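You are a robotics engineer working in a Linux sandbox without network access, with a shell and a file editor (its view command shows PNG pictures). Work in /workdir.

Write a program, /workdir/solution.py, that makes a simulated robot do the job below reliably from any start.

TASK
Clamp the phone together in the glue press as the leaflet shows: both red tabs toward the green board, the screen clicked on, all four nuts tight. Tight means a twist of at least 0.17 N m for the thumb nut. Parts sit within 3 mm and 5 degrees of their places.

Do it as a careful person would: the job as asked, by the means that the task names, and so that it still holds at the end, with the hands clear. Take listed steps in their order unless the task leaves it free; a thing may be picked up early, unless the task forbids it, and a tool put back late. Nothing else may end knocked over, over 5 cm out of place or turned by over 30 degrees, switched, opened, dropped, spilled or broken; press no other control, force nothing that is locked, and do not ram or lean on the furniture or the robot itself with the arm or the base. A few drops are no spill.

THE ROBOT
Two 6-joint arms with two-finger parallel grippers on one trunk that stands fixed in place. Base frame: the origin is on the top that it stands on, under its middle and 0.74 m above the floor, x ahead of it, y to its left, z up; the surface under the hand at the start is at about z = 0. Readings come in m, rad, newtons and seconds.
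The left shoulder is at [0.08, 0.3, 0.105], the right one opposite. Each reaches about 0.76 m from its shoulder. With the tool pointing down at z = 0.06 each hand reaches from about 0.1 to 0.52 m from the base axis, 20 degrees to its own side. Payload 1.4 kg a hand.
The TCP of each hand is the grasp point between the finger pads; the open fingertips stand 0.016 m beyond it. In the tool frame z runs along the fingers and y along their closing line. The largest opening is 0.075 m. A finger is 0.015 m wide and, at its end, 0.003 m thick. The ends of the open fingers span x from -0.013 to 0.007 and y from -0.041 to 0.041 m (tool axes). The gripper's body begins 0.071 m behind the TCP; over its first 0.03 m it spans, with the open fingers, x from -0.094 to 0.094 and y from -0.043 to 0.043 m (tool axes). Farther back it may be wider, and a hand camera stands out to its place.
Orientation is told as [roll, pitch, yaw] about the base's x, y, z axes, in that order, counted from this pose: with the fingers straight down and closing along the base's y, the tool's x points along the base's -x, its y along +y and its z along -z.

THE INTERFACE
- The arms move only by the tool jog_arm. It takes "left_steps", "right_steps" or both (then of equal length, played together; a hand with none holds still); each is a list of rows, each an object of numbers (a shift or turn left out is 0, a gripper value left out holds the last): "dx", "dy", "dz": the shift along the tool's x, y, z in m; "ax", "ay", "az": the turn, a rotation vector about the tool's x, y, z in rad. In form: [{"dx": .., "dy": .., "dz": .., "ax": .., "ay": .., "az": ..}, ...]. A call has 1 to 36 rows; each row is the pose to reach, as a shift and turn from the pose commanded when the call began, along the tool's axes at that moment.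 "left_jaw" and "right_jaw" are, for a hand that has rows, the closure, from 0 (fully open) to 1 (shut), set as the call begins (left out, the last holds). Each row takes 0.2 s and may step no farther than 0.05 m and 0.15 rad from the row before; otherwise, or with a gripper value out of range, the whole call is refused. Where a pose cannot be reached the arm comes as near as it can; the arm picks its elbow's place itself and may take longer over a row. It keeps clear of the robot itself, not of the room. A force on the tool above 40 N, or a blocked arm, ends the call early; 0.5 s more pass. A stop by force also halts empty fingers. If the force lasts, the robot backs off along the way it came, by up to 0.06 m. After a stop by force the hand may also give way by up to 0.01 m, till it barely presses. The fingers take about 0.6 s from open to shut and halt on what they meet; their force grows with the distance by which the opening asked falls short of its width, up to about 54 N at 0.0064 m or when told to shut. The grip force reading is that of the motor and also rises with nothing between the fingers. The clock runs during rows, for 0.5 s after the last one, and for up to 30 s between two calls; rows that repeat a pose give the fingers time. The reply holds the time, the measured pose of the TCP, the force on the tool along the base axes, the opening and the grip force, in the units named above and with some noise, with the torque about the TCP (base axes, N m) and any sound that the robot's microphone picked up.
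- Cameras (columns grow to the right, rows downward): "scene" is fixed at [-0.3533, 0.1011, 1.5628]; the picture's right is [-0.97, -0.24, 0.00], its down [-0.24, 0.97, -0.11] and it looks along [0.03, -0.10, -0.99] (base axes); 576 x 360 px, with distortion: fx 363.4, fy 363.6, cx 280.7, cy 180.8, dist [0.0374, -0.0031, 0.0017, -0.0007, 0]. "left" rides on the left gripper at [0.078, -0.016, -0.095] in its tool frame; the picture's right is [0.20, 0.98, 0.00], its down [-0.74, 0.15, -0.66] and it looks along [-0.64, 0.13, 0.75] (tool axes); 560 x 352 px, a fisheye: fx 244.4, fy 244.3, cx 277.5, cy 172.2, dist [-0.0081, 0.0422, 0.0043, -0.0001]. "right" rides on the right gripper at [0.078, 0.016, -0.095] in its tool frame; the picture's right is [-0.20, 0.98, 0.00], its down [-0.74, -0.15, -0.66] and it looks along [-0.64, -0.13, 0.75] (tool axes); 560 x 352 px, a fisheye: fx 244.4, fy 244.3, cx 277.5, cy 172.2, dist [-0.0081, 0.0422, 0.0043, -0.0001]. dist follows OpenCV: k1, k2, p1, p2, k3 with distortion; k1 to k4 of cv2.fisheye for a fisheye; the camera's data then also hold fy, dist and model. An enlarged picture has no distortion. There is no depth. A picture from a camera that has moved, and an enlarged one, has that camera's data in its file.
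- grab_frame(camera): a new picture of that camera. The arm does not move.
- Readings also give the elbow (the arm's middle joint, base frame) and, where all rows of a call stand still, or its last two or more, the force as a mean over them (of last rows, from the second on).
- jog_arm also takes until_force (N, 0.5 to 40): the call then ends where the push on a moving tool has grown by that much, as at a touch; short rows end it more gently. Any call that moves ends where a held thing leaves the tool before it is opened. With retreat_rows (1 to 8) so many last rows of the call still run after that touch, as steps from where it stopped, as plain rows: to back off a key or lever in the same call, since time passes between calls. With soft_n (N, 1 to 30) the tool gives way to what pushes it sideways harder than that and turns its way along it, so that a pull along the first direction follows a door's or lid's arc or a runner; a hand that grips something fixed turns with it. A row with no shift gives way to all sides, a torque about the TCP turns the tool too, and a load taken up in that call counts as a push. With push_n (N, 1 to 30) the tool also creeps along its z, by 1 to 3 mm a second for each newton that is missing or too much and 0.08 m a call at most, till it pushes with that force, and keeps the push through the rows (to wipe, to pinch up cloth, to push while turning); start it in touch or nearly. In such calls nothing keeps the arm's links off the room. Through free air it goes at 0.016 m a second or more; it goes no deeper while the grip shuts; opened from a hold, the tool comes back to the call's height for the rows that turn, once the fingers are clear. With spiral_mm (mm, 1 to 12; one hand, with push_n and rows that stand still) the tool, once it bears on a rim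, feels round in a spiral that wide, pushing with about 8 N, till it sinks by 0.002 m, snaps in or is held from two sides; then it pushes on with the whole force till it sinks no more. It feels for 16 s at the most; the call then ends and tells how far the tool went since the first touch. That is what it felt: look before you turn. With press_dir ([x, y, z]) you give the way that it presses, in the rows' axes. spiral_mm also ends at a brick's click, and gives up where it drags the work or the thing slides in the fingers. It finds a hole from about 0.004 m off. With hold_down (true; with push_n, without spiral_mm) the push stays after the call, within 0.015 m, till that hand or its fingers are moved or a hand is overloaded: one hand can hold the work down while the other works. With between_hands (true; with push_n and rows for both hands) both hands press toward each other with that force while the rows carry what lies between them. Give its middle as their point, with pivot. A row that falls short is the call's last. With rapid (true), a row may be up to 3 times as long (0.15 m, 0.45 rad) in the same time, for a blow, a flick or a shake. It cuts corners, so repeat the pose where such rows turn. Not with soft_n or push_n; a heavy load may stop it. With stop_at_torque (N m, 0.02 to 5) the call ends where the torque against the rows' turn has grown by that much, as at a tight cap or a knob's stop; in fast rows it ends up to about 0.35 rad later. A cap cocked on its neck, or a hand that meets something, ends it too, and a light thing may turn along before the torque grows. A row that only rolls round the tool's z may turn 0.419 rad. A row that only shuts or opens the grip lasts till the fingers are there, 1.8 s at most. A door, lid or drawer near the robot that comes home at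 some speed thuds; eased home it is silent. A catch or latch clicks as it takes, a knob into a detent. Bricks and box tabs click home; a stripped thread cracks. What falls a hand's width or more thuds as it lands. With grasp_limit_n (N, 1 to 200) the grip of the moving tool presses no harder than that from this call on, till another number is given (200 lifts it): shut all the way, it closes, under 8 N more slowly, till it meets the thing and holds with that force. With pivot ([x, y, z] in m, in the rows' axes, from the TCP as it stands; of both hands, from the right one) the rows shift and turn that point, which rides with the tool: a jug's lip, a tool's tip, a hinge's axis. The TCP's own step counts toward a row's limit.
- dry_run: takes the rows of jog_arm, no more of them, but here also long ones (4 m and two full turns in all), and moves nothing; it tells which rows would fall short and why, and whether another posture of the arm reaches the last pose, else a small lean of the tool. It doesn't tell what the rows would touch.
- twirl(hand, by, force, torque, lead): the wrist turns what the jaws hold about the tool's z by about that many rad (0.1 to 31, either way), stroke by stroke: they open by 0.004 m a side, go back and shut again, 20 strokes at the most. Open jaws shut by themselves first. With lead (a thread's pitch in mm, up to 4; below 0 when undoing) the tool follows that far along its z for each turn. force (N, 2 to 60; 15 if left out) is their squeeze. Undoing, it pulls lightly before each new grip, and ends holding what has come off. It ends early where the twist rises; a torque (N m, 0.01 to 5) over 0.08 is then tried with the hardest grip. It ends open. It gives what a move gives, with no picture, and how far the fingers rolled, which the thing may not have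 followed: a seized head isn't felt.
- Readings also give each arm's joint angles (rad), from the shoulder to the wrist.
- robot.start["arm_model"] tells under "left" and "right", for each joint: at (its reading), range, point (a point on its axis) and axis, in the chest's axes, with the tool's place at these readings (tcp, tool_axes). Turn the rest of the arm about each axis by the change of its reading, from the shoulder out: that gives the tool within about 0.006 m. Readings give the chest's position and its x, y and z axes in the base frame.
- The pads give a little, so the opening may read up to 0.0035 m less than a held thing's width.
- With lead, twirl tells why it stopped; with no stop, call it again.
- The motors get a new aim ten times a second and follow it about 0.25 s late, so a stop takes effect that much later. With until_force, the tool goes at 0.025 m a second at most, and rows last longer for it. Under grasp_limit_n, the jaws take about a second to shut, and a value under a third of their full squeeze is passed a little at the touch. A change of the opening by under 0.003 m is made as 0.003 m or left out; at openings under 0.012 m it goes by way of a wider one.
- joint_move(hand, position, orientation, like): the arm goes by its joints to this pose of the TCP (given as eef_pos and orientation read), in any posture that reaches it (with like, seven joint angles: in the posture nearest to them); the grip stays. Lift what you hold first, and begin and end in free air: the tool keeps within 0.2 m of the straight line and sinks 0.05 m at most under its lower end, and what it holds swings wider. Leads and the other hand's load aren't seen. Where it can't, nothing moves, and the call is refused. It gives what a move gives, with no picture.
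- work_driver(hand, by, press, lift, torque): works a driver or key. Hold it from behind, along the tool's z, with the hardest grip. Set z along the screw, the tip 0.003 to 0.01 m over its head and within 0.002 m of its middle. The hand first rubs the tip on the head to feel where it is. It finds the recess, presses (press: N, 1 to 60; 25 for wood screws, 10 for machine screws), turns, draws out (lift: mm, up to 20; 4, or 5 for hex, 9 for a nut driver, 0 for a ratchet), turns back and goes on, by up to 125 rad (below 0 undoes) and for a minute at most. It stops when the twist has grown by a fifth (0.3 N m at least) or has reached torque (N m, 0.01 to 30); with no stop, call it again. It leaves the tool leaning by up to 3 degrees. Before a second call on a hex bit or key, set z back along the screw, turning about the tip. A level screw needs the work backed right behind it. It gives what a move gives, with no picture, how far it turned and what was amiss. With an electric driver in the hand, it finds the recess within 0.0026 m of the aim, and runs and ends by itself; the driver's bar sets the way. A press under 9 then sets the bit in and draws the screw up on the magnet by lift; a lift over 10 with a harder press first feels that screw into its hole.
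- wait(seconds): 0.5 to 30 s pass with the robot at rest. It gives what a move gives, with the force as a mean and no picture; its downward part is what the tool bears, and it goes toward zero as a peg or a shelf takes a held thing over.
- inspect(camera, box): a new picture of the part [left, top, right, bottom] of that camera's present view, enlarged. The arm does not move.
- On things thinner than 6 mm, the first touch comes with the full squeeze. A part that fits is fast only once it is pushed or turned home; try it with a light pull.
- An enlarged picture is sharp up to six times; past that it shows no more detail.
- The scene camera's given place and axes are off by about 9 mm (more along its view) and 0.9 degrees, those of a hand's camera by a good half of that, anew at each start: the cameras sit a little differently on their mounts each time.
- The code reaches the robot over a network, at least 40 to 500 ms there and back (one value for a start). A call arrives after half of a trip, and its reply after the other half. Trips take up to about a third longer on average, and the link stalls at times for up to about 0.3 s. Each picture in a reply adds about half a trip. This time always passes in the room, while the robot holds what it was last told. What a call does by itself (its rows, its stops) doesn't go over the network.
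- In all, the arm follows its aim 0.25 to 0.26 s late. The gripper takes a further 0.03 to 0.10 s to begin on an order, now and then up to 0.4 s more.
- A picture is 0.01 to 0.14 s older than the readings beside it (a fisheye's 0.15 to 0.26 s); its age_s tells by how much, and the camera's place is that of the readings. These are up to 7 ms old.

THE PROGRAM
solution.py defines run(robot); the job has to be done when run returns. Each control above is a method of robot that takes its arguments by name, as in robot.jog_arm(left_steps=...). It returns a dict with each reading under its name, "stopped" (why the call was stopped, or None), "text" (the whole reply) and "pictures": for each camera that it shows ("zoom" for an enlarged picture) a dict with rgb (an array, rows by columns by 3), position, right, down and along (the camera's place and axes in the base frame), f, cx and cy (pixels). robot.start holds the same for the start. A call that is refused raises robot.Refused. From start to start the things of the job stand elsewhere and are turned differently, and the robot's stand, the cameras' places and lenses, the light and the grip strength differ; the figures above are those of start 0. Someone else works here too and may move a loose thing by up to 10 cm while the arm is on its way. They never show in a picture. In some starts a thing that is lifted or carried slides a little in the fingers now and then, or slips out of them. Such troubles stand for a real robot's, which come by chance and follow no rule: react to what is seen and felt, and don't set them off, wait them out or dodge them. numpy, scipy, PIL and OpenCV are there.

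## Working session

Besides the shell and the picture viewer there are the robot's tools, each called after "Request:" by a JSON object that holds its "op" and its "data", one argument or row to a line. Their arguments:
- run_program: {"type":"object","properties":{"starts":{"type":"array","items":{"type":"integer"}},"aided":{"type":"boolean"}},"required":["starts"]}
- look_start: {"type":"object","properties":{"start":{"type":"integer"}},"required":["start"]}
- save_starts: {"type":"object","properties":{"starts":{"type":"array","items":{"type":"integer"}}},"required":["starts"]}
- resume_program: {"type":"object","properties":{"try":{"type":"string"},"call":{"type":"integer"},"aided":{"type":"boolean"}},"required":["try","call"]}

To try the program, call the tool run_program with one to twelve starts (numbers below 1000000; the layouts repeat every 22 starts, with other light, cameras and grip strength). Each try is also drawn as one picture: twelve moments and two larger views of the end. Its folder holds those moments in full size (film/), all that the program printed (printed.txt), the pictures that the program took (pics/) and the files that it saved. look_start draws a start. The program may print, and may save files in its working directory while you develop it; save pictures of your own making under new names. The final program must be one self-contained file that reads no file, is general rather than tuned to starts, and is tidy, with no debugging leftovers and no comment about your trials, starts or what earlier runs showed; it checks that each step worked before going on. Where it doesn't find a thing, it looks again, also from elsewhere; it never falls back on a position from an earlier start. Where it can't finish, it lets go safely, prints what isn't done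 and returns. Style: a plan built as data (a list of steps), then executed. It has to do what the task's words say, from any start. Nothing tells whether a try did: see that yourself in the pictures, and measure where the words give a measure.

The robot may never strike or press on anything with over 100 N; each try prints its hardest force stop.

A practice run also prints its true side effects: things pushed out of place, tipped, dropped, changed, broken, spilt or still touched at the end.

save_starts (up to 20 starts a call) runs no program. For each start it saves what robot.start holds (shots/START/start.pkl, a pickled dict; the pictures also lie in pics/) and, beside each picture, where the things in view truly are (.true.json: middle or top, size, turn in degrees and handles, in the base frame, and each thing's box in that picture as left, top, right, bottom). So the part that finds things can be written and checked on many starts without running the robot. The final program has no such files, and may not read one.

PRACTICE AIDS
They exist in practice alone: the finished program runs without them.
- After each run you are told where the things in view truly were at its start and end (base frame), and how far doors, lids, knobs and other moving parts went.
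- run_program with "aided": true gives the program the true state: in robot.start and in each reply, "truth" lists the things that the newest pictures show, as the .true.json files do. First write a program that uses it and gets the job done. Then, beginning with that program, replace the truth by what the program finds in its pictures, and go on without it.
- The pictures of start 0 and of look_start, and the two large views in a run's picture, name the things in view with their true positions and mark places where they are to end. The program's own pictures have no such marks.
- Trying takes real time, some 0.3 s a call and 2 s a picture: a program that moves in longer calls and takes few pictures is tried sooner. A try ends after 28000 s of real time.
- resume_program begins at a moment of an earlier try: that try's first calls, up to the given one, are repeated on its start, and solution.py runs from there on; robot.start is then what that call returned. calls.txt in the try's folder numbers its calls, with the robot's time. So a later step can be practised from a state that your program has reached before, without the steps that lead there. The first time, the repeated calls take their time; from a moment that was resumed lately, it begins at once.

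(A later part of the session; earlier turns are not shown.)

```bash
cd /workdir && ls dev tmp | head -100 && wc -l dev/*.py && cat dev/build.sh dev/full.py dev/wrap.py
```

```text
dev:
base.py
build.sh
e1.py
e10.py
e11.py
e12.py
e13.py
e14.py
e15.py
e2.py
e3.py
e4.py
e5.py
e6.py
e7.py
e8.py
e9.py
ed.py
full.py
lab.py
p0_geom.py
p1_model.py
p2_parts.py
p3_vision.py
p4_arm.py
p5_bench.py
p6_grasp.py
p7_work.py
rec.py
wrap.py

tmp:
a.png
b.png
base1.py
base2.py
base_poses.pkl
base_poses2.pkl
bp.py
cal1.py
cal2.py
cal3.py
det0.py
dev_bak1
dump.py
fing.py
fing2.py
fing3.py
hard.pkl
m_left0.png
m_left1.png
m_right0.png
m_right1.png
m_scene0.png
m_scene1.png
mkck.py
mont.py
o1.py
o1.txt
o2.py
o2.txt
p7_old.py
parts1.py
parts2.pkl
parts2.py
plot.py
probe_feat.pkl
probe_rows.pkl
reach.py
rec_010_start0.pkl
rec_010_start12.pkl
rec_011_start0.pkl
rec_012_start0.pkl
steps.py
sv12.pkl
sv9.pkl
t1.py
t10.pkl
t10.py
t11.py
t12.py
t13.py
t14.py
t15.py
t16.py
t17.py
t18.py
t19.py
t2.py
t20.py
t21.py
t22.py
t3.py
t4.py
t5.py
t6.py
t7.py
t8.py
t9.py
    66 dev/base.py
    23 dev/e1.py
     9 dev/e10.py
    29 dev/e11.py
    32 dev/e12.py
    47 dev/e13.py
    40 dev/e14.py
    34 dev/e15.py
    22 dev/e2.py
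    32 dev/e3.py
    24 dev/e4.py
    24 dev/e5.py
    20 dev/e6.py
     7 dev/e7.py
    28 dev/e8.py
    29 dev/e9.py
     2 dev/ed.py
    12 dev/full.py
   106 dev/lab.py
   115 dev/p0_geom.py
   129 dev/p1_model.py
   122 dev/p2_parts.py
   346 dev/p3_vision.py
   280 dev/p4_arm.py
   342 dev/p5_bench.py
   163 dev/p6_grasp.py
   530 dev/p7_work.py
     2 dev/rec.py
    80 dev/wrap.py
  2695 total
#!/bin/sh
cd /workdir; cat dev/p[0-9]*.py dev/wrap.py "$@" > solution.py; python -c "import ast;ast.parse(open('solution.py').read())"
def job(robot, state=None):
    global W
    worker, plan = state or (Worker(robot), make_plan()); W = worker
    while plan:
        name, method, *arguments = plan[0]
        say('=====', name, 'cpu %.0f' % _tm.process_time())
        if not attempt(robot, getattr(Worker, method.__name__), worker, *arguments, tries=6, mend=worker.recover):
            break
        plan.pop(0); checkpoint((worker, plan)); ROBOT.save() if ROBOT.real else None
    attempt(robot, worker.withdraw, tries=2, mend=worker.recover)
    say("Not done: " + "; ".join(step[0] for step in plan[:2]) if plan else "DONE", 'cpu %.0f' % _tm.process_time())
def run(robot): logged_run(robot, job)

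# ================= development wrapper (not part of the solution)
import pickle as _pk, time as _tm, os as _os, zlib as _zl, traceback as _tb
np.set_printoptions(precision=4, suppress=True, linewidth=170)
def _pack(r):
    r = dict(r)
    if r.get('pictures'):
        r['pictures'] = {k: {**p, 'rgb': cv2.imencode('.png', p['rgb'])[1]} for k, p in r['pictures'].items()}
    return r
def _unpack(r):
    r = dict(r)
    if r.get('pictures'):
        r['pictures'] = {k: {**p, 'rgb': cv2.imdecode(p['rgb'], 1)} for k, p in r['pictures'].items()}
    return r
class EndOfLog(BaseException): pass
class Logged:
    def __init__(s, robot, old=None, upto=None):
        s.real, s.old, s.upto, s.log, s.t0 = robot, old, upto, [], _tm.time()
        s.start = _unpack(old[0][2]) if old else robot.start
        s.Refused = getattr(robot, 'Refused', ValueError)
        s.log.append(('start', {}, _pack(s.start), 0)); s.t = 0; s.last = s.start
    def __getattr__(s, name):
        def call(**kw):
            n = len(s.log)
            if s.old and n < len(s.old) and (s.upto is None or n <= s.upto):
                if s.old[n][0] != name: print('REPLAY DIVERGES at', n, name, s.old[n][0]); raise EndOfLog()
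                s.log.append(s.old[n]); r = s.old[n][2]
                if isinstance(r, str): raise s.Refused(r)
                r = _unpack(r)
            elif s.real is None: raise EndOfLog()
            else:
                try: r = getattr(s.real, name)(**kw)
                except s.Refused as e:
                    s.log.append((name, kw, str(e), _tm.time() - s.t0)); print('#%d REFUSED' % n, e); raise
                s.log.append((name, kw, _pack(r), _tm.time() - s.t0))
            s.t = r.get('t', s.t)
            if 't' in r: s.last = r
            odd = [l for l in r.get('text', '').split('\n') if l and not l.startswith(('t:', 'left_', 'right_', 'chest', 'left joints', 'right joints'))]
            if (odd or r.get('stopped')) and name not in ('inspect', 'grab_frame'): print('#%d' % n, name, ' | '.join(odd)[:260].replace('; the commanded pose', '\t').split('\t')[0], r.get('heard') or '')
            return r
        return call
    def save(s): _pk.dump(s.log, open('log.pkl', 'wb'))
def say(*a):
    print('[#%d t=%.0f r=%.0f]' % (len(ROBOT.log) - 1, ROBOT.t, _tm.time() - ROBOT.t0), *a)
def mm(step): return (np.asarray(step) * [1e3, 1e3, 1e3, 57.3, 57.3, 57.3]).round(2)
def logged_run(robot, job, old=None, upto=None):
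    global ROBOT
    ROBOT = Logged(robot, old, upto)
    try: job(ROBOT)
    except EndOfLog: print('end of log')
    except Exception: _tb.print_exc(file=__import__('sys').stdout)
    finally:
        say('end')
        if robot is not None: ROBOT.save()
import io as _io
def _names(): return {id(v): k for k, v in globals().items() if isinstance(v, (Kind, Model, Logged)) or isinstance(v, type) and v.__module__ == Kind.__module__ and k == v.__name__ and k[0] != '_' and not hasattr(__import__('builtins'), k)}
def dump_state(state, path):
    names = _names()
    class P(_pk.Pickler):
        def persistent_id(s, o): return 'Worker.' + o.__name__ if type(o).__name__ == 'function' else names.get(id(o))
    with open(path, 'wb') as f: P(f).dump(state)
def load_state(path):
    class U(_pk.Unpickler):
        def persistent_load(s, k): return eval(k)
    return U(open(path, 'rb')).load()
def checkpoint(state):
    dump_state(state, 'ck_%03d.pkl' % (len(ROBOT.log) - 1))
def resumed_run(robot, job, run, n):
    """job(robot, state) from the checkpoint after call n of an earlier try"""
    global ROBOT
    import glob
    d = glob.glob('/workdir/runs/%s*/' % run)[0]; old = _pk.load(open(d + 'log.pkl', 'rb'))
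    ROBOT = Logged(robot, old, n if robot is not None else None); ROBOT.log = old[:n + 1]
    ROBOT.last = next(_unpack(e[2]) for e in ROBOT.log[::-1] if not isinstance(e[2], str) and 't' in e[2]); ROBOT.t = ROBOT.last['t']
    try: job(ROBOT, load_state(d + 'ck_%03d.pkl' % n))
    except EndOfLog: print('end of log')
    except Exception: _tb.print_exc(file=__import__('sys').stdout)
    finally:
        say('end')
        if robot is not None: ROBOT.save()
```

```bash
cd /workdir && cat dev/p0_geom.py dev/p1_model.py dev/p2_parts.py
```

```text
"""Assemble the phone in the glue press, step by step as the leaflet shows.

Every part has a small solid model whose edges are fitted to the pictures. The press is the
reference: each picture of it also refines a model of the errors in that arm's readings.
Poses are 4 x 4 matrices in the robot's base frame; lengths are in m unless they are marked mm.
"""
import contextlib
import functools
import itertools
import random
import re

import cv2
import numpy as np
from scipy.spatial import ConvexHull
from scipy.spatial.transform import Rotation

MM = 0.001
HANDS = ("left", "right")
DOWN = np.diag([-1.0, 1.0, -1.0])


class Trouble(Exception):
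    """Something did not work as planned."""


# ---------------------------------------------------------------- poses

def rotation(vector):
    return cv2.Rodrigues(np.asarray(vector, float))[0]


def rotation_vector(matrix):
    return cv2.Rodrigues(np.ascontiguousarray(matrix[:3, :3]))[0].ravel()


def nearest_rotation(matrix):
    left, _, right = np.linalg.svd(matrix)
    return left @ right


def frame(position=(0, 0, 0), axes=None):
    pose = np.eye(4)
    pose[:3, 3] = position
    if axes is not None:
        pose[:3, :3] = axes
    return pose


def flat(x=0.0, y=0.0, z=0.0, yaw=0.0):
    return frame((x, y, z), rotation((0, 0, yaw)))


def inverse(pose):
    return frame(-pose[:3, :3].T @ pose[:3, 3], pose[:3, :3].T)


def carry(pose, points):
    return np.asarray(points) @ pose[:3, :3].T + pose[:3, 3]


def nudged(pose, step):
    """The pose shifted, and turned about its own origin, along the outer axes."""
    return frame(pose[:3, 3] + step[:3], rotation(step[3:]) @ pose[:3, :3])


def gap(pose, origin):
    """The step that nudges origin onto pose."""
    return np.r_[pose[:3, 3] - origin[:3, 3], rotation_vector(pose[:3, :3] @ origin[:3, :3].T)]


def moving_with(point, pose):
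    """The matrix that turns a nudge of the pose into the nudge of a point that rides on it."""
    return np.block([[np.eye(3), np.cross(point - pose[:3, 3], np.eye(3))], [np.zeros((3, 3)), np.eye(3)]])


def raised(pose, height):
    return flat(z=height) @ pose


def yaw_of(pose):
    return np.arctan2(pose[1, 0], pose[0, 0])


def spun(pose, point, angle):
    """The pose turned about the upright through the point."""
    return flat(*point, angle) @ frame(-point) @ pose


def levelled(pose):
    return flat(*pose[:3, 3], yaw_of(pose))


def wrapped(angle, turn=2 * np.pi):
    return (angle + turn / 2) % turn - turn / 2


def tilt_of(pose):
    return np.arccos(np.clip(abs(pose[2, 2]), 0, 1))


def norm(vector):
    return np.linalg.norm(vector, axis=-1)


def off_line(points, start, end):
    """How far the points are from the line that runs from start to end."""
    share = np.clip((points - start) @ (end - start) / norm(end - start) ** 2, 0, 1)
    return norm(points - start - share[:, None] * (end - start))


def unit(vector):
    return vector / np.maximum(norm(vector), 1e-12)[..., None]


# ---------------------------------------------------------------- solid models

class Solid:
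    """A convex piece, given by its corners in mm.

    edges tells which of its edges pictures show well: "outline", "upper" (the outline without
    its foot), "top" (the rim of its upper face) or "none". A solid that is not opaque is only a
    mark on another one.
    """

    def __init__(self, corners, colour, edges="outline", opaque=True):
        self.corners = np.array(corners, float) * MM
        self.colour, self.edges, self.opaque = colour, edges, opaque
        self.hull = ConvexHull(self.corners)
        self.planes = np.unique(self.hull.equations.round(7), axis=0)

    def edge_list(self):
        """Each edge as its two ends and the normals of the two faces that meet there."""
        normals = self.hull.equations[:, :3]
        for face, corners in enumerate(self.hull.simplices):
            for k, other in enumerate(self.hull.neighbors[face]):
                first, second = normals[face], normals[other]
                if self.edges == "top":
                    wanted = first[2] > 0.9999 >= second[2]
                else:
                    wanted = self.edges != "none" and face < other and first @ second < 0.99999
                    wanted &= self.edges == "outline" or min(first[2], second[2]) > -0.9
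                if wanted:
                    yield *self.corners[np.delete(corners, k)], first, second


class Model:
    """Solids joined to one rigid thing, with points sampled along their edges."""

    def __init__(self, solids, spacing=2.0):
        self.solids = solids
        opaque = [s for s in solids if s.opaque]
        self.planes = np.vstack([s.planes for s in opaque])
        self.first_plane = np.cumsum([0] + [len(s.planes) for s in opaque[:-1]])
        self.solid_colours = np.array([s.colour for s in opaque])
        self.corners = np.vstack([s.corners for s in opaque])
        self.low, self.high = self.corners.min(0), self.corners.max(0)
        self.middle = (self.low + self.high) / 2
        self.radius = norm(self.corners - self.middle).max()
        rows, colours = [], []
        for index, solid in enumerate(solids):
            for a, b, first, second in solid.edge_list():
                length = norm(b - a)
                count = max(1, int(length / MM / spacing)) if length > 0.25 * spacing * MM else 0
                inward = [np.cross(n, b - a) / length for n in (first, second)]
                inward = [d * -np.sign(d @ n) for d, n in zip(inward, (second, first))]
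                for share in (np.arange(count) + 0.5) / max(count, 1):
                    rows.append(np.r_[a + share * (b - a), (b - a) / length, first, second,
                                      inward[0], inward[1], solid.edges == "top", index])
                    colours.append(solid.colour)
        rows = np.array(rows).reshape(-1, 20)
        self.points, self.tangents = rows[:, 0:3], rows[:, 3:6]
        self.normals, self.inward = (rows[:, 6:9], rows[:, 9:12]), (rows[:, 12:15], rows[:, 15:18])
        self.rim, self.owner, self.colours = rows[:, 18] > 0, rows[:, 19].astype(int), np.array(colours)
        shell = np.vstack([self.corners, self.points])
        self.shell = shell[np.unique(np.round(shell / (3 * MM)), axis=0, return_index=True)[1]]

    def cast(self, eye, rays):
        """For rays from eye (own frame): the way to the first hit in ray lengths, and its colour."""
        slope = (rays @ self.planes[:, :3].T).astype(np.float32)
        slope[slope == 0] = 1e-12
        way = -(self.planes[:, :3] @ eye + self.planes[:, 3]).astype(np.float32) / slope
        enter = np.maximum.reduceat(np.where(slope < 0, way, -np.inf), self.first_plane, axis=1)
        leave = np.minimum.reduceat(np.where(slope > 0, way, np.inf), self.first_plane, axis=1)
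        enter[(enter > leave) | (enter <= 0)] = np.inf
        return enter.min(1), self.solid_colours[enter.argmin(1)]

    def distance(self, points):
        """At least how far each point (own frame) is from the solids; below zero inside."""
        outside = points @ self.planes[:, :3].T + self.planes[:, 3]
        return np.maximum.reduceat(outside, self.first_plane, axis=1).min(1)


def clearance(first, first_pose, second, second_pose):
    """About how far two models are apart, up to 0.08 m; below zero where they overlap."""
    least = 0.08
    between = inverse(second_pose) @ first_pose
    for model, other, pose in ((first, second, between), (second, first, inverse(between))):
        points = carry(pose, model.shell)
        points = points[np.all((points > other.low - least) & (points < other.high + least), axis=1)]
        least = other.distance(points).min(initial=least)
    return least


def rectangle(length, width, x=0.0, y=0.0, round_by=0.0):
    centres = [(x + sx * (length / 2 - round_by), y + sy * (width / 2 - round_by))
               for sx, sy in ((1, 1), (-1, 1), (-1, -1), (1, -1))]
    if not round_by:
        return np.array(centres)
    return np.array([np.add(c, round_by * np.array([np.cos(a), np.sin(a)]))
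                     for k, c in enumerate(centres) for a in (k + np.linspace(0, 1, 6)) * np.pi / 2])


def octagon(length, width, cut):
    return np.vstack([rectangle(length, width - 2 * cut), rectangle(length - 2 * cut, width)])


def circle(diameter, x=0.0, y=0.0, sides=16):
    angles = np.arange(sides) * 2 * np.pi / sides
    radius = diameter / (1 + np.cos(np.pi / sides))
    return np.c_[x + radius * np.cos(angles), y + radius * np.sin(angles)]


def layers(*outlines):
    """Corners from (outline, height) pairs."""
    return np.vstack([np.c_[outline, np.full(len(outline), z)] for outline, z in outlines])


def prism(outline, bottom, top, colour, edges="outline"):
    return Solid(layers((outline, bottom), (outline, top)), colour, edges)


def slab(length, width, bottom, top, round_by, colour, edges="outline"):
    """A box whose upper and upright edges are rounded."""
    turns = np.array([0, 0.4, 0.7, 1]) * np.pi / 2
    insets, drops = round_by * (1 - np.cos(turns)), round_by * (1 - np.sin(turns))
    rings = [(octagon(length - 2 * i, width - 2 * i, 0.6 * round_by), top - d) for i, d in zip(insets, drops)]
    return Solid(layers((rings[0][0], bottom), *rings), colour, edges)


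def mark(outline, height, colour):
    return Solid(layers((outline, height), (outline, height + 0.02)), colour, "top", opaque=False)


# ---------------------------------------------------------------- the things of the job

SIGNS = tuple(itertools.product((1, -1), repeat=2))
STUD_X, STUD_Y, PIN_X, PIN_Y = 36.0, 47.05, 72.8, 22.0
PHONE_LENGTH, TIP = 124.0, 16.0


def peg(width, tip_width, x, y, bottom, neck, top, colour="steel", edges="upper"):
    shaft, tip = circle(width, x, y), circle(tip_width, x, y)
    return Solid(layers((shaft, bottom), (shaft, neck), (tip, top)), colour, edges)


def press_solids():
    yield slab(200, 125, 0, 12, 2.7, "blue", "upper")
    yield slab(92, 42.1, 12, 19.9, 1.2, "black")
    for sx, sy in SIGNS:
        yield mark(circle(9, 90 * sx, 53.1 * sy), 12.05, "steel")
        yield peg(4.6, 2.8, PIN_X * sx, PIN_Y * sy, 12, 19.1, 22.1)
        yield peg(5.5, 4.1, STUD_X * sx, STUD_Y * sy, 12, 58.35, 59.05)


def stop_solids():
    wall = [(-9.7, 0), (-9.7, 26), (8.3, 26), (10.2, 22), (10.2, 0)]
    ear = [(37.85, 0), (37.85, 26), (31.9, 26), (30, 22), (30, 0)]
    yield Solid([(x, y, z) for x in (-37.85, 37.85) for y, z in wall], "orange")
    for side in (1, -1):
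        yield Solid([(side * x, y, z) for y in (10.2, 22.1) for x, z in ear], "orange")
        yield mark(circle(5.6, side * PIN_Y, 0), 26, "hole")


def body_solids():
    yield prism(rectangle(PHONE_LENGTH, 58.6, round_by=8.15), 0, 1.3, "black", "none")
    for side in (1, -1):
        yield prism(rectangle(108, 2.2, y=28.2 * side), 0, 6.5, "steel", "none")
        yield prism(rectangle(2.2, 43, x=60.9 * side), 0, 6.5, "steel", "none")
    yield mark(rectangle(PHONE_LENGTH, 58.6, round_by=8.15), 6.5, "rim")
    yield mark(rectangle(119.6, 54.2, round_by=5.9), 6.5, "inside")
    yield mark(rectangle(33.5, 50.6, 39.05), 3.5, "green")


def battery_solids():
    yield prism(rectangle(65, 36), 0, 4.5, "black")
    yield mark(rectangle(13, 18.4, 26.1), 4.5, "red")


def screen_solids():
    yield prism(rectangle(PHONE_LENGTH, 58.1, round_by=7.6), 0, 1.9, "black")
    yield mark(rectangle(14.4, 18.35, 47), 2.1, "red")


def plate_solids():
    yield prism(rectangle(123, 58.1), 0, 6, "steel", "none")
    yield mark(rectangle(123, 58.1), 6, "grey")
    yield prism(circle(11.7), 6, 14.4, "black", "upper")
    yield peg(17.7, 15.7, 0, 0, 14.4, 25.4, 26.4, "black", "outline")


def bar_solids():
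    yield prism(rectangle(120, 17.8), 0, 10.1, "red")
    for side in (1, -1):
        yield mark(circle(7.3, side * STUD_Y, 0), 10.1, "hole")


def nut_solids():
    yield prism(circle(14), 0, 3.6, "steel", "none")
    yield prism(circle(23.6, sides=24), 3.6, 14, "brass")
    yield mark(circle(6.6), 14, "hole")


class Kind:
    """A sort of thing. Lengths are in mm, and the fingers close along the thing's own y.

    colours are those that it is found by; the first shows as a patch of about that area around
    spot. symmetry tells how often it fits in a full turn (0: round). The fingers squeeze it
    with that many newtons where it has that width, with their tips at that height over its foot.
    """

    def __init__(self, name, solids, colours, spot, area, symmetry, width=0.0, tips=0.0, squeeze=0.0,
                 round_grip=False, spacing=1.5):
        self.name, self.model = name, Model(list(solids), spacing)
        self.colours, self.spot, self.area = colours, np.array(spot) * MM, area * MM ** 2
        self.symmetry, self.round_grip = symmetry, round_grip
        self.width, self.tips, self.squeeze = width * MM, tips * MM, squeeze
        self.patch = np.vstack([solid.corners for solid in self.model.solids if solid.colour == colours[0]])


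PRESS = Kind("glue press", press_solids(), ("blue",), (0, 0, 12), 21000, 2, spacing=2.0)
LEAFLET = Kind("leaflet", [Solid(layers((rectangle(420, 193), 0), (rectangle(420, 2, y=39), 265)), "grey")],
               ("grey",), (0, 0, 130), 80000, 2, spacing=6.0)
STOP = Kind("end stop", stop_solids(), ("orange",), (0, 2, 20), 2200, 1, 19.9, 8, 45)
BODY = Kind("phone body", body_solids(), ("green", "inside"), (39, 0, 3.5), 1100, 1, 58.6, 1.2, 25)
BATTERY = Kind("battery", battery_solids(), ("red", "black"), (26.1, 0, 4.5), 240, 1, 36.1, 0.8, 25)
SCREEN = Kind("screen", screen_solids(), ("red", "black"), (47, 0, 2), 260, 1, 58.1, -1.5, 20)
PAD = Kind("pad", [slab(122, 56.9, 0, 7.8, 1.5, "green")], ("green",), (0, 0, 7), 7000, 2, 56.9, 1.5, 15)
PLATE = Kind("pressure plate", plate_solids(), ("black", "grey"), (0, 0, 20), 330, 2, 17.7, 11, 45, True)
BAR = Kind("clamp bar", bar_solids(), ("red",), (0, 0, 8), 2400, 2, 17.8, 1.2, 50)
NUT = Kind("thumb nut", nut_solids(), ("brass",), (0, 0, 11), 500, 0, 23.6, 3.5, 30, True, spacing=1.0)
STOCK = {STOP: 2, BODY: 1, BATTERY: 1, SCREEN: 1, PAD: 1, PLATE: 1, BAR: 2, NUT: 4}


def finger_section(height, front, back, inner, outer, opening, side):
    return [(x, side * (opening / 2 + y), TIP - height) for x in (front, back) for y in (inner, outer)]


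@functools.lru_cache(maxsize=None)
def hand_model(opening, tips_only=False):
    """The gripper in its tool frame, opened by that many mm."""
    sections = [(0, 5.5, -4.3, 0.1, 2.2), (1, 6, -5.5, -0.2, 2.6), (21, 6.4, -23.3, 0.05, 5.9),
                (42, 8, -39, 1, 13), (62, 10, -66, 3, 23), (76, 12, -96, 3, 26)]
    solids = []
    for side in (1, -1):
        rings = [finger_section(*section, opening, side) for section in sections]
        solids.append(Solid(rings[0] + rings[1] + rings[2], "black", "upper"))
        if not tips_only:
            solids += [Solid(lower + upper, "black") for lower, upper in zip(rings[2:], rings[3:])]
    if tips_only:
        return Model(solids, 0.7)
    solids += [prism(rectangle(110, 124, -41), -100, -60, "black"), prism(rectangle(34, 64, 80), -116, -90, "black"),
               prism(circle(76, -44, sides=8), -150, -100, "black"), prism(circle(140, -44, sides=8), -280, -150, "black")]
    return Model(solids, 3.0)
```

```bash
cd /workdir && cat dev/p3_vision.py
```

```text
# ---------------------------------------------------------------- pictures

HUES = {"red": (357, 13, 0.5), "orange": (24, 10, 0.6), "brass": (45, 11, 0.56),
        "green": (130, 35, 0.3), "blue": (224, 19, 0.27)}
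SHADES = {*HUES, "black", "inside", "grey"}
GLOSSY = ["red", "orange"]
TABLE_COLOUR = np.array([165, 155, 130], np.float32)


def ramp(value, low, high):
    return np.clip((value - low) / (high - low), 0, 1)


class View:
    """One picture, with its colours scaled by balance, where its camera stood, and what rides on that."""

    def __init__(self, picture, pose, balance=1.0, riders=()):
        self.image = cv2.GaussianBlur(picture["rgb"].astype(np.float32) * np.float32(balance), (0, 0), 0.7)
        self.f, self.centre = picture["f"], np.array([picture["cx"], picture["cy"]]) - 0.5
        self.fisheye = picture["dist"] if picture.get("model") == "fisheye" else None
        self.pose, self.riders = pose, riders
        self.size = np.array(self.image.shape[1::-1])
        self.hsv = cv2.cvtColor(self.image, cv2.COLOR_RGB2HSV)
        self.shades = {}

    def pixels(self, plane):
        """Pixels of points on the plane at unit distance before the camera."""
        if self.fisheye is not None:
            plane = fisheye_bend(plane, self.fisheye)
        return plane * self.f + self.centre

    def project(self, points):
        local = carry(inverse(self.pose), points)
        return self.pixels(local[..., :2] / np.maximum(local[..., 2:], 1e-4))

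    def at_height(self, pixels, height):
        """The points at that height which these pixels show."""
        plane = (pixels - self.centre) / self.f
        if self.fisheye is not None:
            table = np.tan(np.linspace(0, 1.4, 200))
            bent = fisheye_bend(table[:, None], self.fisheye)[:, 0]
            plane = unit(plane) * np.interp(norm(plane), bent, table)[..., None]
        rays = plane @ self.pose[:3, :2].T + self.pose[:3, 2]
        return self.pose[:3, 3] + rays * (height - self.pose[2, 3]) / np.minimum(rays[..., 2:], -1e-3)

    def scale(self, point):
        """Pixels to a metre of level ground near that point."""
        origin, *steps = self.project(point + MM * np.array([[0, 0, 0], [1, 0, 0], [0, 1, 0]]))
        return np.sqrt(abs(np.linalg.det(steps - origin))) / MM

    def shows(self, pixels, margin=2):
        inside = np.all((pixels > margin) & (pixels < self.size - 1 - margin), axis=-1)
        return inside if self.fisheye is None else inside & (norm(pixels - self.centre) < 1.12 * self.f)

    def shade(self, colour):
        """How much each pixel looks like that colour, from 0 to 1."""
        if colour not in self.shades:
            hue, saturation, value = np.moveaxis(self.hsv, 2, 0)
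            if colour in HUES:
                middle, spread, least = HUES[colour]
                shade = (ramp(np.abs(wrapped(hue - middle, 360)), spread * 1.2, spread * 0.8)
                         * ramp(saturation, least - 0.08, least + 0.08) * ramp(value, 18, 30))
            elif colour == "black":
                shade = ramp(value, 75, 50) * ramp(saturation * value, 24, 14)
            elif colour == "inside":
                shade = ramp(value, 105, 75) * ramp(saturation * value, 40, 25)
            elif colour == "grey":
                warmth = (self.image[..., 0] - self.image[..., 2]) / np.maximum(value, 1)
                shade = ramp(value, 60, 85) * ramp(saturation, 0.3, 0.2) * ramp(warmth, 0.14, 0.08)
            else:
                shade = (ramp(np.abs(hue - 42), 30, 20) * ramp(np.abs(saturation - 0.27), 0.22, 0.16)
                         * ramp(value, 45, 65))
            self.shades[colour] = shade.astype(np.float32)
        return self.shades[colour]


def camera_pose(picture):
    return frame(picture["position"], nearest_rotation(np.c_[picture["right"], picture["down"], picture["along"]]))


def colour_balance(picture):
    """The scaling that gives the table in this picture its standard colour."""
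    view = View(picture, camera_pose(picture))
    pixels = view.project(table_grid(0.01))
    pixels = pixels[view.shows(pixels)][None]
    (hue, saturation, value), colours = sample(view.hsv, pixels)[0].T, sample(view.image, pixels)[0]
    warm = (np.abs(hue - 45) < 45) & (saturation < 0.5) & (value > 0.6 * np.percentile(value, 70))
    return TABLE_COLOUR / np.median(colours[warm] if warm.sum() > 50 else colours, axis=0)


def table_grid(step):
    """Points on the part of the table where the hands can work."""
    x, y = np.meshgrid(np.arange(-0.06, 0.57, step), np.arange(-0.54, 0.54, step))
    return np.c_[x.ravel(), y.ravel(), np.zeros(x.size)]


def fisheye_bend(plane, dist):
    radius = np.maximum(norm(plane), 1e-9)
    angle = np.arctan(radius)
    return plane * (angle * np.polyval([*dist[::-1], 1], angle ** 2) / radius)[..., None]


def sample(image, pixels):
    pixels = pixels.astype(np.float32)
    return cv2.remap(image, pixels[..., 0], pixels[..., 1], cv2.INTER_LINEAR, borderMode=cv2.BORDER_REPLICATE)


def first_hits(camera, plane, scene):
    """Depth and colour of what the rays through these points meet first; scene holds (model, pose)."""
    rays = np.c_[plane, np.ones(len(plane))]
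    depth, colour = np.full(len(rays), np.inf), np.full(len(rays), "", "U8")
    for model, pose in scene:
        local = inverse(pose) @ camera
        eye, turned = local[:3, 3], rays @ local[:3, :3].T
        near = np.flatnonzero(norm(np.cross(unit(turned), model.middle - eye)) < model.radius)
        if len(near):
            way, met = model.cast(eye, turned[near])
            closer = way < depth[near]
            depth[near[closer]], colour[near[closer]] = way[closer], met[closer]
    return depth, colour


def visible_edges(view, model, pose, scene):
    """The model's edge points that the view should show: index, place and outward normal."""
    local = inverse(view.pose) @ pose
    eye = inverse(local)[:3, 3]
    facing = [np.sum(n * unit(eye - model.points), 1) for n in model.normals]
    grazing = (np.sum(model.normals[0] * model.normals[1], 1) < 0.5) & (np.maximum(*facing) < 0.15) & np.isin(model.colours, GLOSSY)
    index = np.flatnonzero(np.where(model.rim, facing[0] > 0.15, ((facing[0] > 0) != (facing[1] > 0)) & ~grazing))
    points = carry(local, model.points[index])
    plane = points[:, :2] / np.maximum(points[:, 2:], 1e-4)
    keep = (points[:, 2] > 0.02) & view.shows(view.pixels(plane), 4)
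    index, points, plane = index[keep], points[keep], plane[keep]

    def seen(directions):
        turned = directions @ local[:3, :3].T
        return turned[:, :2] - plane * turned[:, 2:]

    along = seen(model.tangents[index])
    normal = unit(along[:, ::-1] * [1, -1])
    inward = np.where((facing[0][index] > 0)[:, None], model.inward[0][index], model.inward[1][index])
    normal *= -np.sign(np.sum(normal * seen(inward), 1))[:, None]
    side = normal * 2.5 / view.f
    depth, colour = first_hits(view.pose, np.vstack([plane, plane + side, plane - side]), [(model, pose)])
    depth, colour = depth.reshape(3, -1), colour.reshape(3, -1)
    keep = (depth[0] > points[:, 2] - 1.5 * MM) & (norm(along) > 0.2)
    keep &= model.rim[index] & (colour[1] != model.colours[index]) | ~model.rim[index] & (
        (colour[1] != model.colours[index]) & (depth[1] > points[:, 2] - 8 * MM))
    scene = [*scene, *((rider, view.pose @ place) for rider, place in view.riders)]
    if scene:
        depth, colour = first_hits(view.pose, np.vstack([plane + 2 * side, plane - 2 * side]), scene)
        keep &= depth.reshape(2, -1).min(0) > points[:, 2] - 1.5 * MM
        keep &= colour[:len(plane)] != model.colours[index]
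    return index[keep], plane[keep], normal[keep]


def match_edges(view, model, pose, scene, reach):
    """Looks up to reach pixels across each visible edge point for that edge in the picture.

    Gives the points' indices, their normals, how far out the edge lies and how clear it is.
    """
    index, plane, normal = visible_edges(view, model, pose, scene)
    if not len(index):
        return index, normal, np.zeros(0), np.zeros(0)
    steps = np.arange(-reach - 4, reach + 5)
    pixels = view.pixels(plane[:, None] + normal[:, None] * steps[:, None] / view.f)
    profile = sample(view.image, pixels)
    change = np.zeros(profile.shape[:2])
    change[:, 1:-1] = norm(profile[:, 2:] - profile[:, :-2]) / 2
    score = change / (change + 0.08 * norm(profile) + 3)
    for colour in set(model.colours[index]) & SHADES:
        rows = model.colours[index] == colour
        shade = sample(view.shade(colour), pixels[rows])
        fall = np.zeros(shade.shape)
        fall[:, 4:-4] = (shade[:, :-8] + shade[:, 1:-7] + shade[:, 2:-6]
                         - shade[:, 8:] - shade[:, 7:-1] - shade[:, 6:-2]) / 3
        score[rows] *= (0.12 if reach > 4 else 0.25 if colour in HUES else 0.5) + np.maximum(fall, 0)
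    peak = (change >= np.roll(change, 1, 1)) & (change > np.roll(change, -1, 1)) & (change > 1.5)
    score *= peak * view.shows(pixels, 1) * (np.abs(steps) <= reach) * np.exp(-0.5 * (steps / reach) ** 2)
    rows, best = np.arange(len(index)), np.clip(score.argmax(1), 1, len(steps) - 2)
    before, at, after = (change[rows, best + k] for k in (-1, 0, 1))
    offset = steps[best] + np.clip(0.5 * (before - after) / np.minimum(before - 2 * at + after, -1e-6), -0.5, 0.5)
    return index, normal, offset, np.minimum(score[rows, best] / 0.25, 1)


class Fit:
    """A fitted pose: the share and number of edge points that agree, their weight, and its information matrix."""

    def __init__(self, pose, support, count, weight, information):
        self.pose, self.support, self.count, self.weight, self.information = pose, support, count, weight, information


def fit_pose(views, model, start, spread, scene=(), reaches=(12, 6, 3, 2), expected=None):
    """Moves the model from start until its edges lie on the pictures' edges.

    spread is how far the pose may lie from the expected one: six standard deviations along the
    outer axes, or a covariance matrix.
    """
    pose, expected = start, start if expected is None else expected
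    prior = np.linalg.inv(spread) if np.ndim(spread) == 2 else np.diag(1 / np.square(spread))
    for reach in reaches:
        slopes, offsets, clarity = [], [], []
        for view in views:
            index, normal, offset, clear = match_edges(view, model, pose, scene, reach)
            world = carry(pose, model.points[index])
            local = carry(inverse(view.pose), world)
            pull = np.c_[normal, -np.sum(normal * local[:, :2], 1) / local[:, 2]] * view.f / local[:, 2:]
            pull = pull @ view.pose[:3, :3].T
            slopes.append(np.c_[pull, np.cross(world - pose[:3, 3], pull)])
            offsets.append(offset)
            clarity.append(clear)
        slopes, offsets, clarity = np.vstack(slopes), np.concatenate(offsets), np.concatenate(clarity)
        step, rest = np.zeros(6), offsets
        for width in np.geomspace(reach * 1.5, max(1.2, reach * 0.35), 6):
            weight = clarity * np.maximum(1 - (rest / width) ** 2, 0) ** 2 / max(1.0, reach * 0.4) ** 2
            information = slopes.T @ (slopes * weight[:, None])
            step = np.linalg.solve(information + prior, slopes.T @ (weight * offsets) + prior @ gap(expected, pose))
            rest = offsets - slopes @ step
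        pose = nudged(pose, step)
    agree = (np.abs(rest) < 1.3) & (clarity > 0.25)
    strain = gap(pose, expected)
    weight = np.sum(agree * clarity * (1 - 0.3 * rest ** 2)) - 0.5 * strain @ prior @ strain
    return Fit(pose, agree.sum() / max(len(agree), 1), int(agree.sum()), weight, information)


def fit_closely(views, model, pose, spread, scene, far=4 * MM):
    """The best of several fits that begin at the pose and around it, and find edges up to far from it."""
    camera = views[0].pose
    reach = int(np.clip(far * views[0].f / norm(pose[:3, 3] - camera[:3, 3]), 10, 45))
    shifts = np.vstack([np.zeros(3), np.eye(3), -np.eye(3)]) * [0.5 * far, 0.5 * far, far] @ camera[:3, :3].T
    fits = [fit_pose(views, model, frame(shift) @ pose, spread, scene, (*first, 8, 5, 3, 2), pose)
            for shift, first in [(shifts[0], (reach, reach, reach // 2))] + [(shift, (reach // 2,)) for shift in shifts]]
    return max(fits, key=lambda fit: fit.weight)


def likeness(view, kind, pose, scene, probe, shifts=np.zeros((1, 2))):
    """How well the kind's colours end at its edges, from -1 to 1, for each shift in the picture."""
    index, plane, normal = visible_edges(view, kind.model, pose, scene)
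    across = normal * max(2.6 / view.f, probe / norm(pose[:3, 3] - view.pose[:3, 3]))
    total = np.zeros(len(shifts))
    for colour in kind.colours:
        rows = np.flatnonzero(kind.model.colours[index] == colour)
        rows = rows[::len(rows) // 50 + 1]
        if len(rows) > 5:
            inner, outer = (sample(view.shade(colour), view.pixels(plane[rows] + side * across[rows]) + shifts[:, None])
                            for side in (-1, 1))
            total += (inner - outer).mean(1)
    return total / len(kind.colours)


def patches(view, kind):
    """The outlines of patches that have the kind's first colour and about its size."""
    mask = (view.shade(kind.colours[0]) > 0.5).astype(np.uint8)
    count, labels, stats, centres = cv2.connectedComponentsWithStats(mask)
    for label in 1 + np.flatnonzero(stats[1:, cv2.CC_STAT_AREA] > 15):
        point = view.at_height(centres[label], kind.spot[2])
        area = stats[label, cv2.CC_STAT_AREA] / view.scale(point) ** 2
        steep = unit(view.pose[:3, 3] - point)[2] > 0.45
        if steep and -0.09 < point[0] < 0.64 and abs(point[1]) < 0.6 and 0.25 < area / kind.area < 5:
            yield cv2.convexHull(np.argwhere(labels == label)[:, ::-1].astype(np.int32))


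def guesses(view, kind, outline, height, scene):
    """Level poses at that height for a thing whose spot lies within the outline, best first."""
    step = max(2 * MM, kind.model.radius / 22)
    middle = view.at_height(outline[:, 0].mean(0), height + kind.spot[2])
    stride = max(1, int(step * view.scale(middle)))
    mask = cv2.fillConvexPoly(np.zeros(view.size[::-1], np.uint8), outline, 1)
    places = np.vstack([np.argwhere(mask[::stride, ::stride])[:, ::-1] * stride, outline[:1, 0]]).astype(float)
    turns = np.arange(0, 2 * np.pi / kind.symmetry, 2 * step / kind.model.radius) if kind.symmetry else [0.0]
    found = []
    for yaw in turns:
        scores = likeness(view, kind, flat(*middle, yaw) @ frame(-kind.spot), scene, 1.3 * step,
                          places - view.project(middle))
        for _ in range(STOCK.get(kind, 1)):
            best = scores.argmax()
            point = view.at_height(places[best], height + kind.spot[2])
            found.append((scores[best], flat(*point, yaw) @ frame(-kind.spot)))
            scores = np.where(norm(places - places[best]) < 8 * stride, -1, scores)
    return [pose for score, pose in sorted(found, key=lambda pair: -pair[0]) if score > 0.25]


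def refit(view, kind, pose, scene, shift, turn, tilt=None):
    """Fits a thing that lies within about that shift and turn of the pose; None if it isn't there."""
    tilt = turn if tilt is None else tilt
    distance = norm(pose[:3, 3] - view.pose[:3, 3])
    reach = int(np.clip(1.5 * np.hypot(shift, turn * kind.model.radius) * view.f / distance, 4, 40))
    reaches = [r for r in (reach, reach * 2 // 3, reach // 3) if r > 3] + [3, 2]
    spread = [shift] * 3 + [tilt, tilt, turn if kind.symmetry else 0.001]
    fit = fit_pose([view], kind.model, pose, spread, scene, reaches)
    fit.likeness = likeness(view, kind, fit.pose, scene, 1.5 * MM)[0]
    sharpness = min(1, view.scale(fit.pose[:3, 3]) * MM / 1.2)
    fit.merit = fit.count * (fit.support - 0.4) * fit.likeness * sharpness
    return fit if fit.support > 0.5 and fit.count > 15 and fit.likeness > 0.3 else None


def fit_resting(view, kind, pose, scene, shift=3 * MM):
    """Fits a thing in a close picture: level, unless it clearly leans. None if it isn't there."""
    turn = 0.04 if kind.symmetry else 0.001
    level = fit_closely([view], kind.model, levelled(pose), [shift] * 3 + [0.012, 0.012, turn], scene)
    leaning = fit_closely([view], kind.model, pose, [2 * shift] * 3 + [0.15, 0.15, 2 * turn], scene, 8 * MM)
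    fit = leaning if leaning.weight > 1.12 * level.weight + 3 else level
    good = fit.support > 0.55 and fit.count > 20 and likeness(view, kind, fit.pose, scene, 1.5 * MM)[0] > 0.25
    return fit if good else None


def alike(kind, pose, other, shift, turn):
    """Whether two poses of a thing are the same but for that shift and turn."""
    step = gap(pose, other)
    yaw = wrapped(yaw_of(pose) - yaw_of(other), 2 * np.pi / kind.symmetry) if kind.symmetry else 0
    return norm(step[:3]) < shift and abs(yaw) < turn and norm(pose[:3, 2] - other[:3, 2]) < turn


def plainly_shows(view, kind, pose, scene):
    """Whether a thing in that pose would show large enough, from above, and mostly uncovered."""
    middle = carry(pose, kind.model.middle)
    if not view.shows(view.project(carry(pose, kind.spot)), 8) or unit(view.pose[:3, 3] - middle)[2] < 0.6:
        return False
    edges = len(visible_edges(view, kind.model, pose, scene)[0])
    return view.scale(middle) * MM > 0.7 and edges > 0.15 * len(kind.model.points)


def heights_behind(view, outline, scene):
    """The heights at which a thing that shows within the outline may lie on the scene's things."""
    local = carry(inverse(view.pose), view.at_height(np.vstack([outline[:, 0], outline[:, 0].mean(0)]), 0))
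    plane = local[:, :2] / local[:, 2:]
    depth = first_hits(view.pose, plane, scene)[0]
    met = np.isfinite(depth)
    heights = carry(view.pose, np.c_[plane, np.ones(len(plane))][met] * depth[met, None])[:, 2]
    return np.arange(0.019, heights.max(initial=0) + 0.007, 0.012)


def detect(view, kind, scene, height=7 * MM, skip=lambda point: False):
    """Fits of the things of this kind that the view may show, best first; but not at points to skip."""
    found = []
    for outline in patches(view, kind):
        levels = [height, *heights_behind(view, outline, scene)]
        if any(all(map(skip, view.at_height(outline[:, 0], level + kind.spot[2]))) for level in levels):
            continue
        for level in levels:
            tried = []
            for pose in guesses(view, kind, outline, level, scene):
                if len(tried) < 2 + STOCK.get(kind, 1) and not any(alike(kind, pose, other, 0.012, 0.35) for other in tried):
                    tried.append(pose)
                    found.append(refit(view, kind, pose, scene, 5 * MM, 0.07))
    return sorted(filter(None, found), key=lambda fit: -fit.merit)
```

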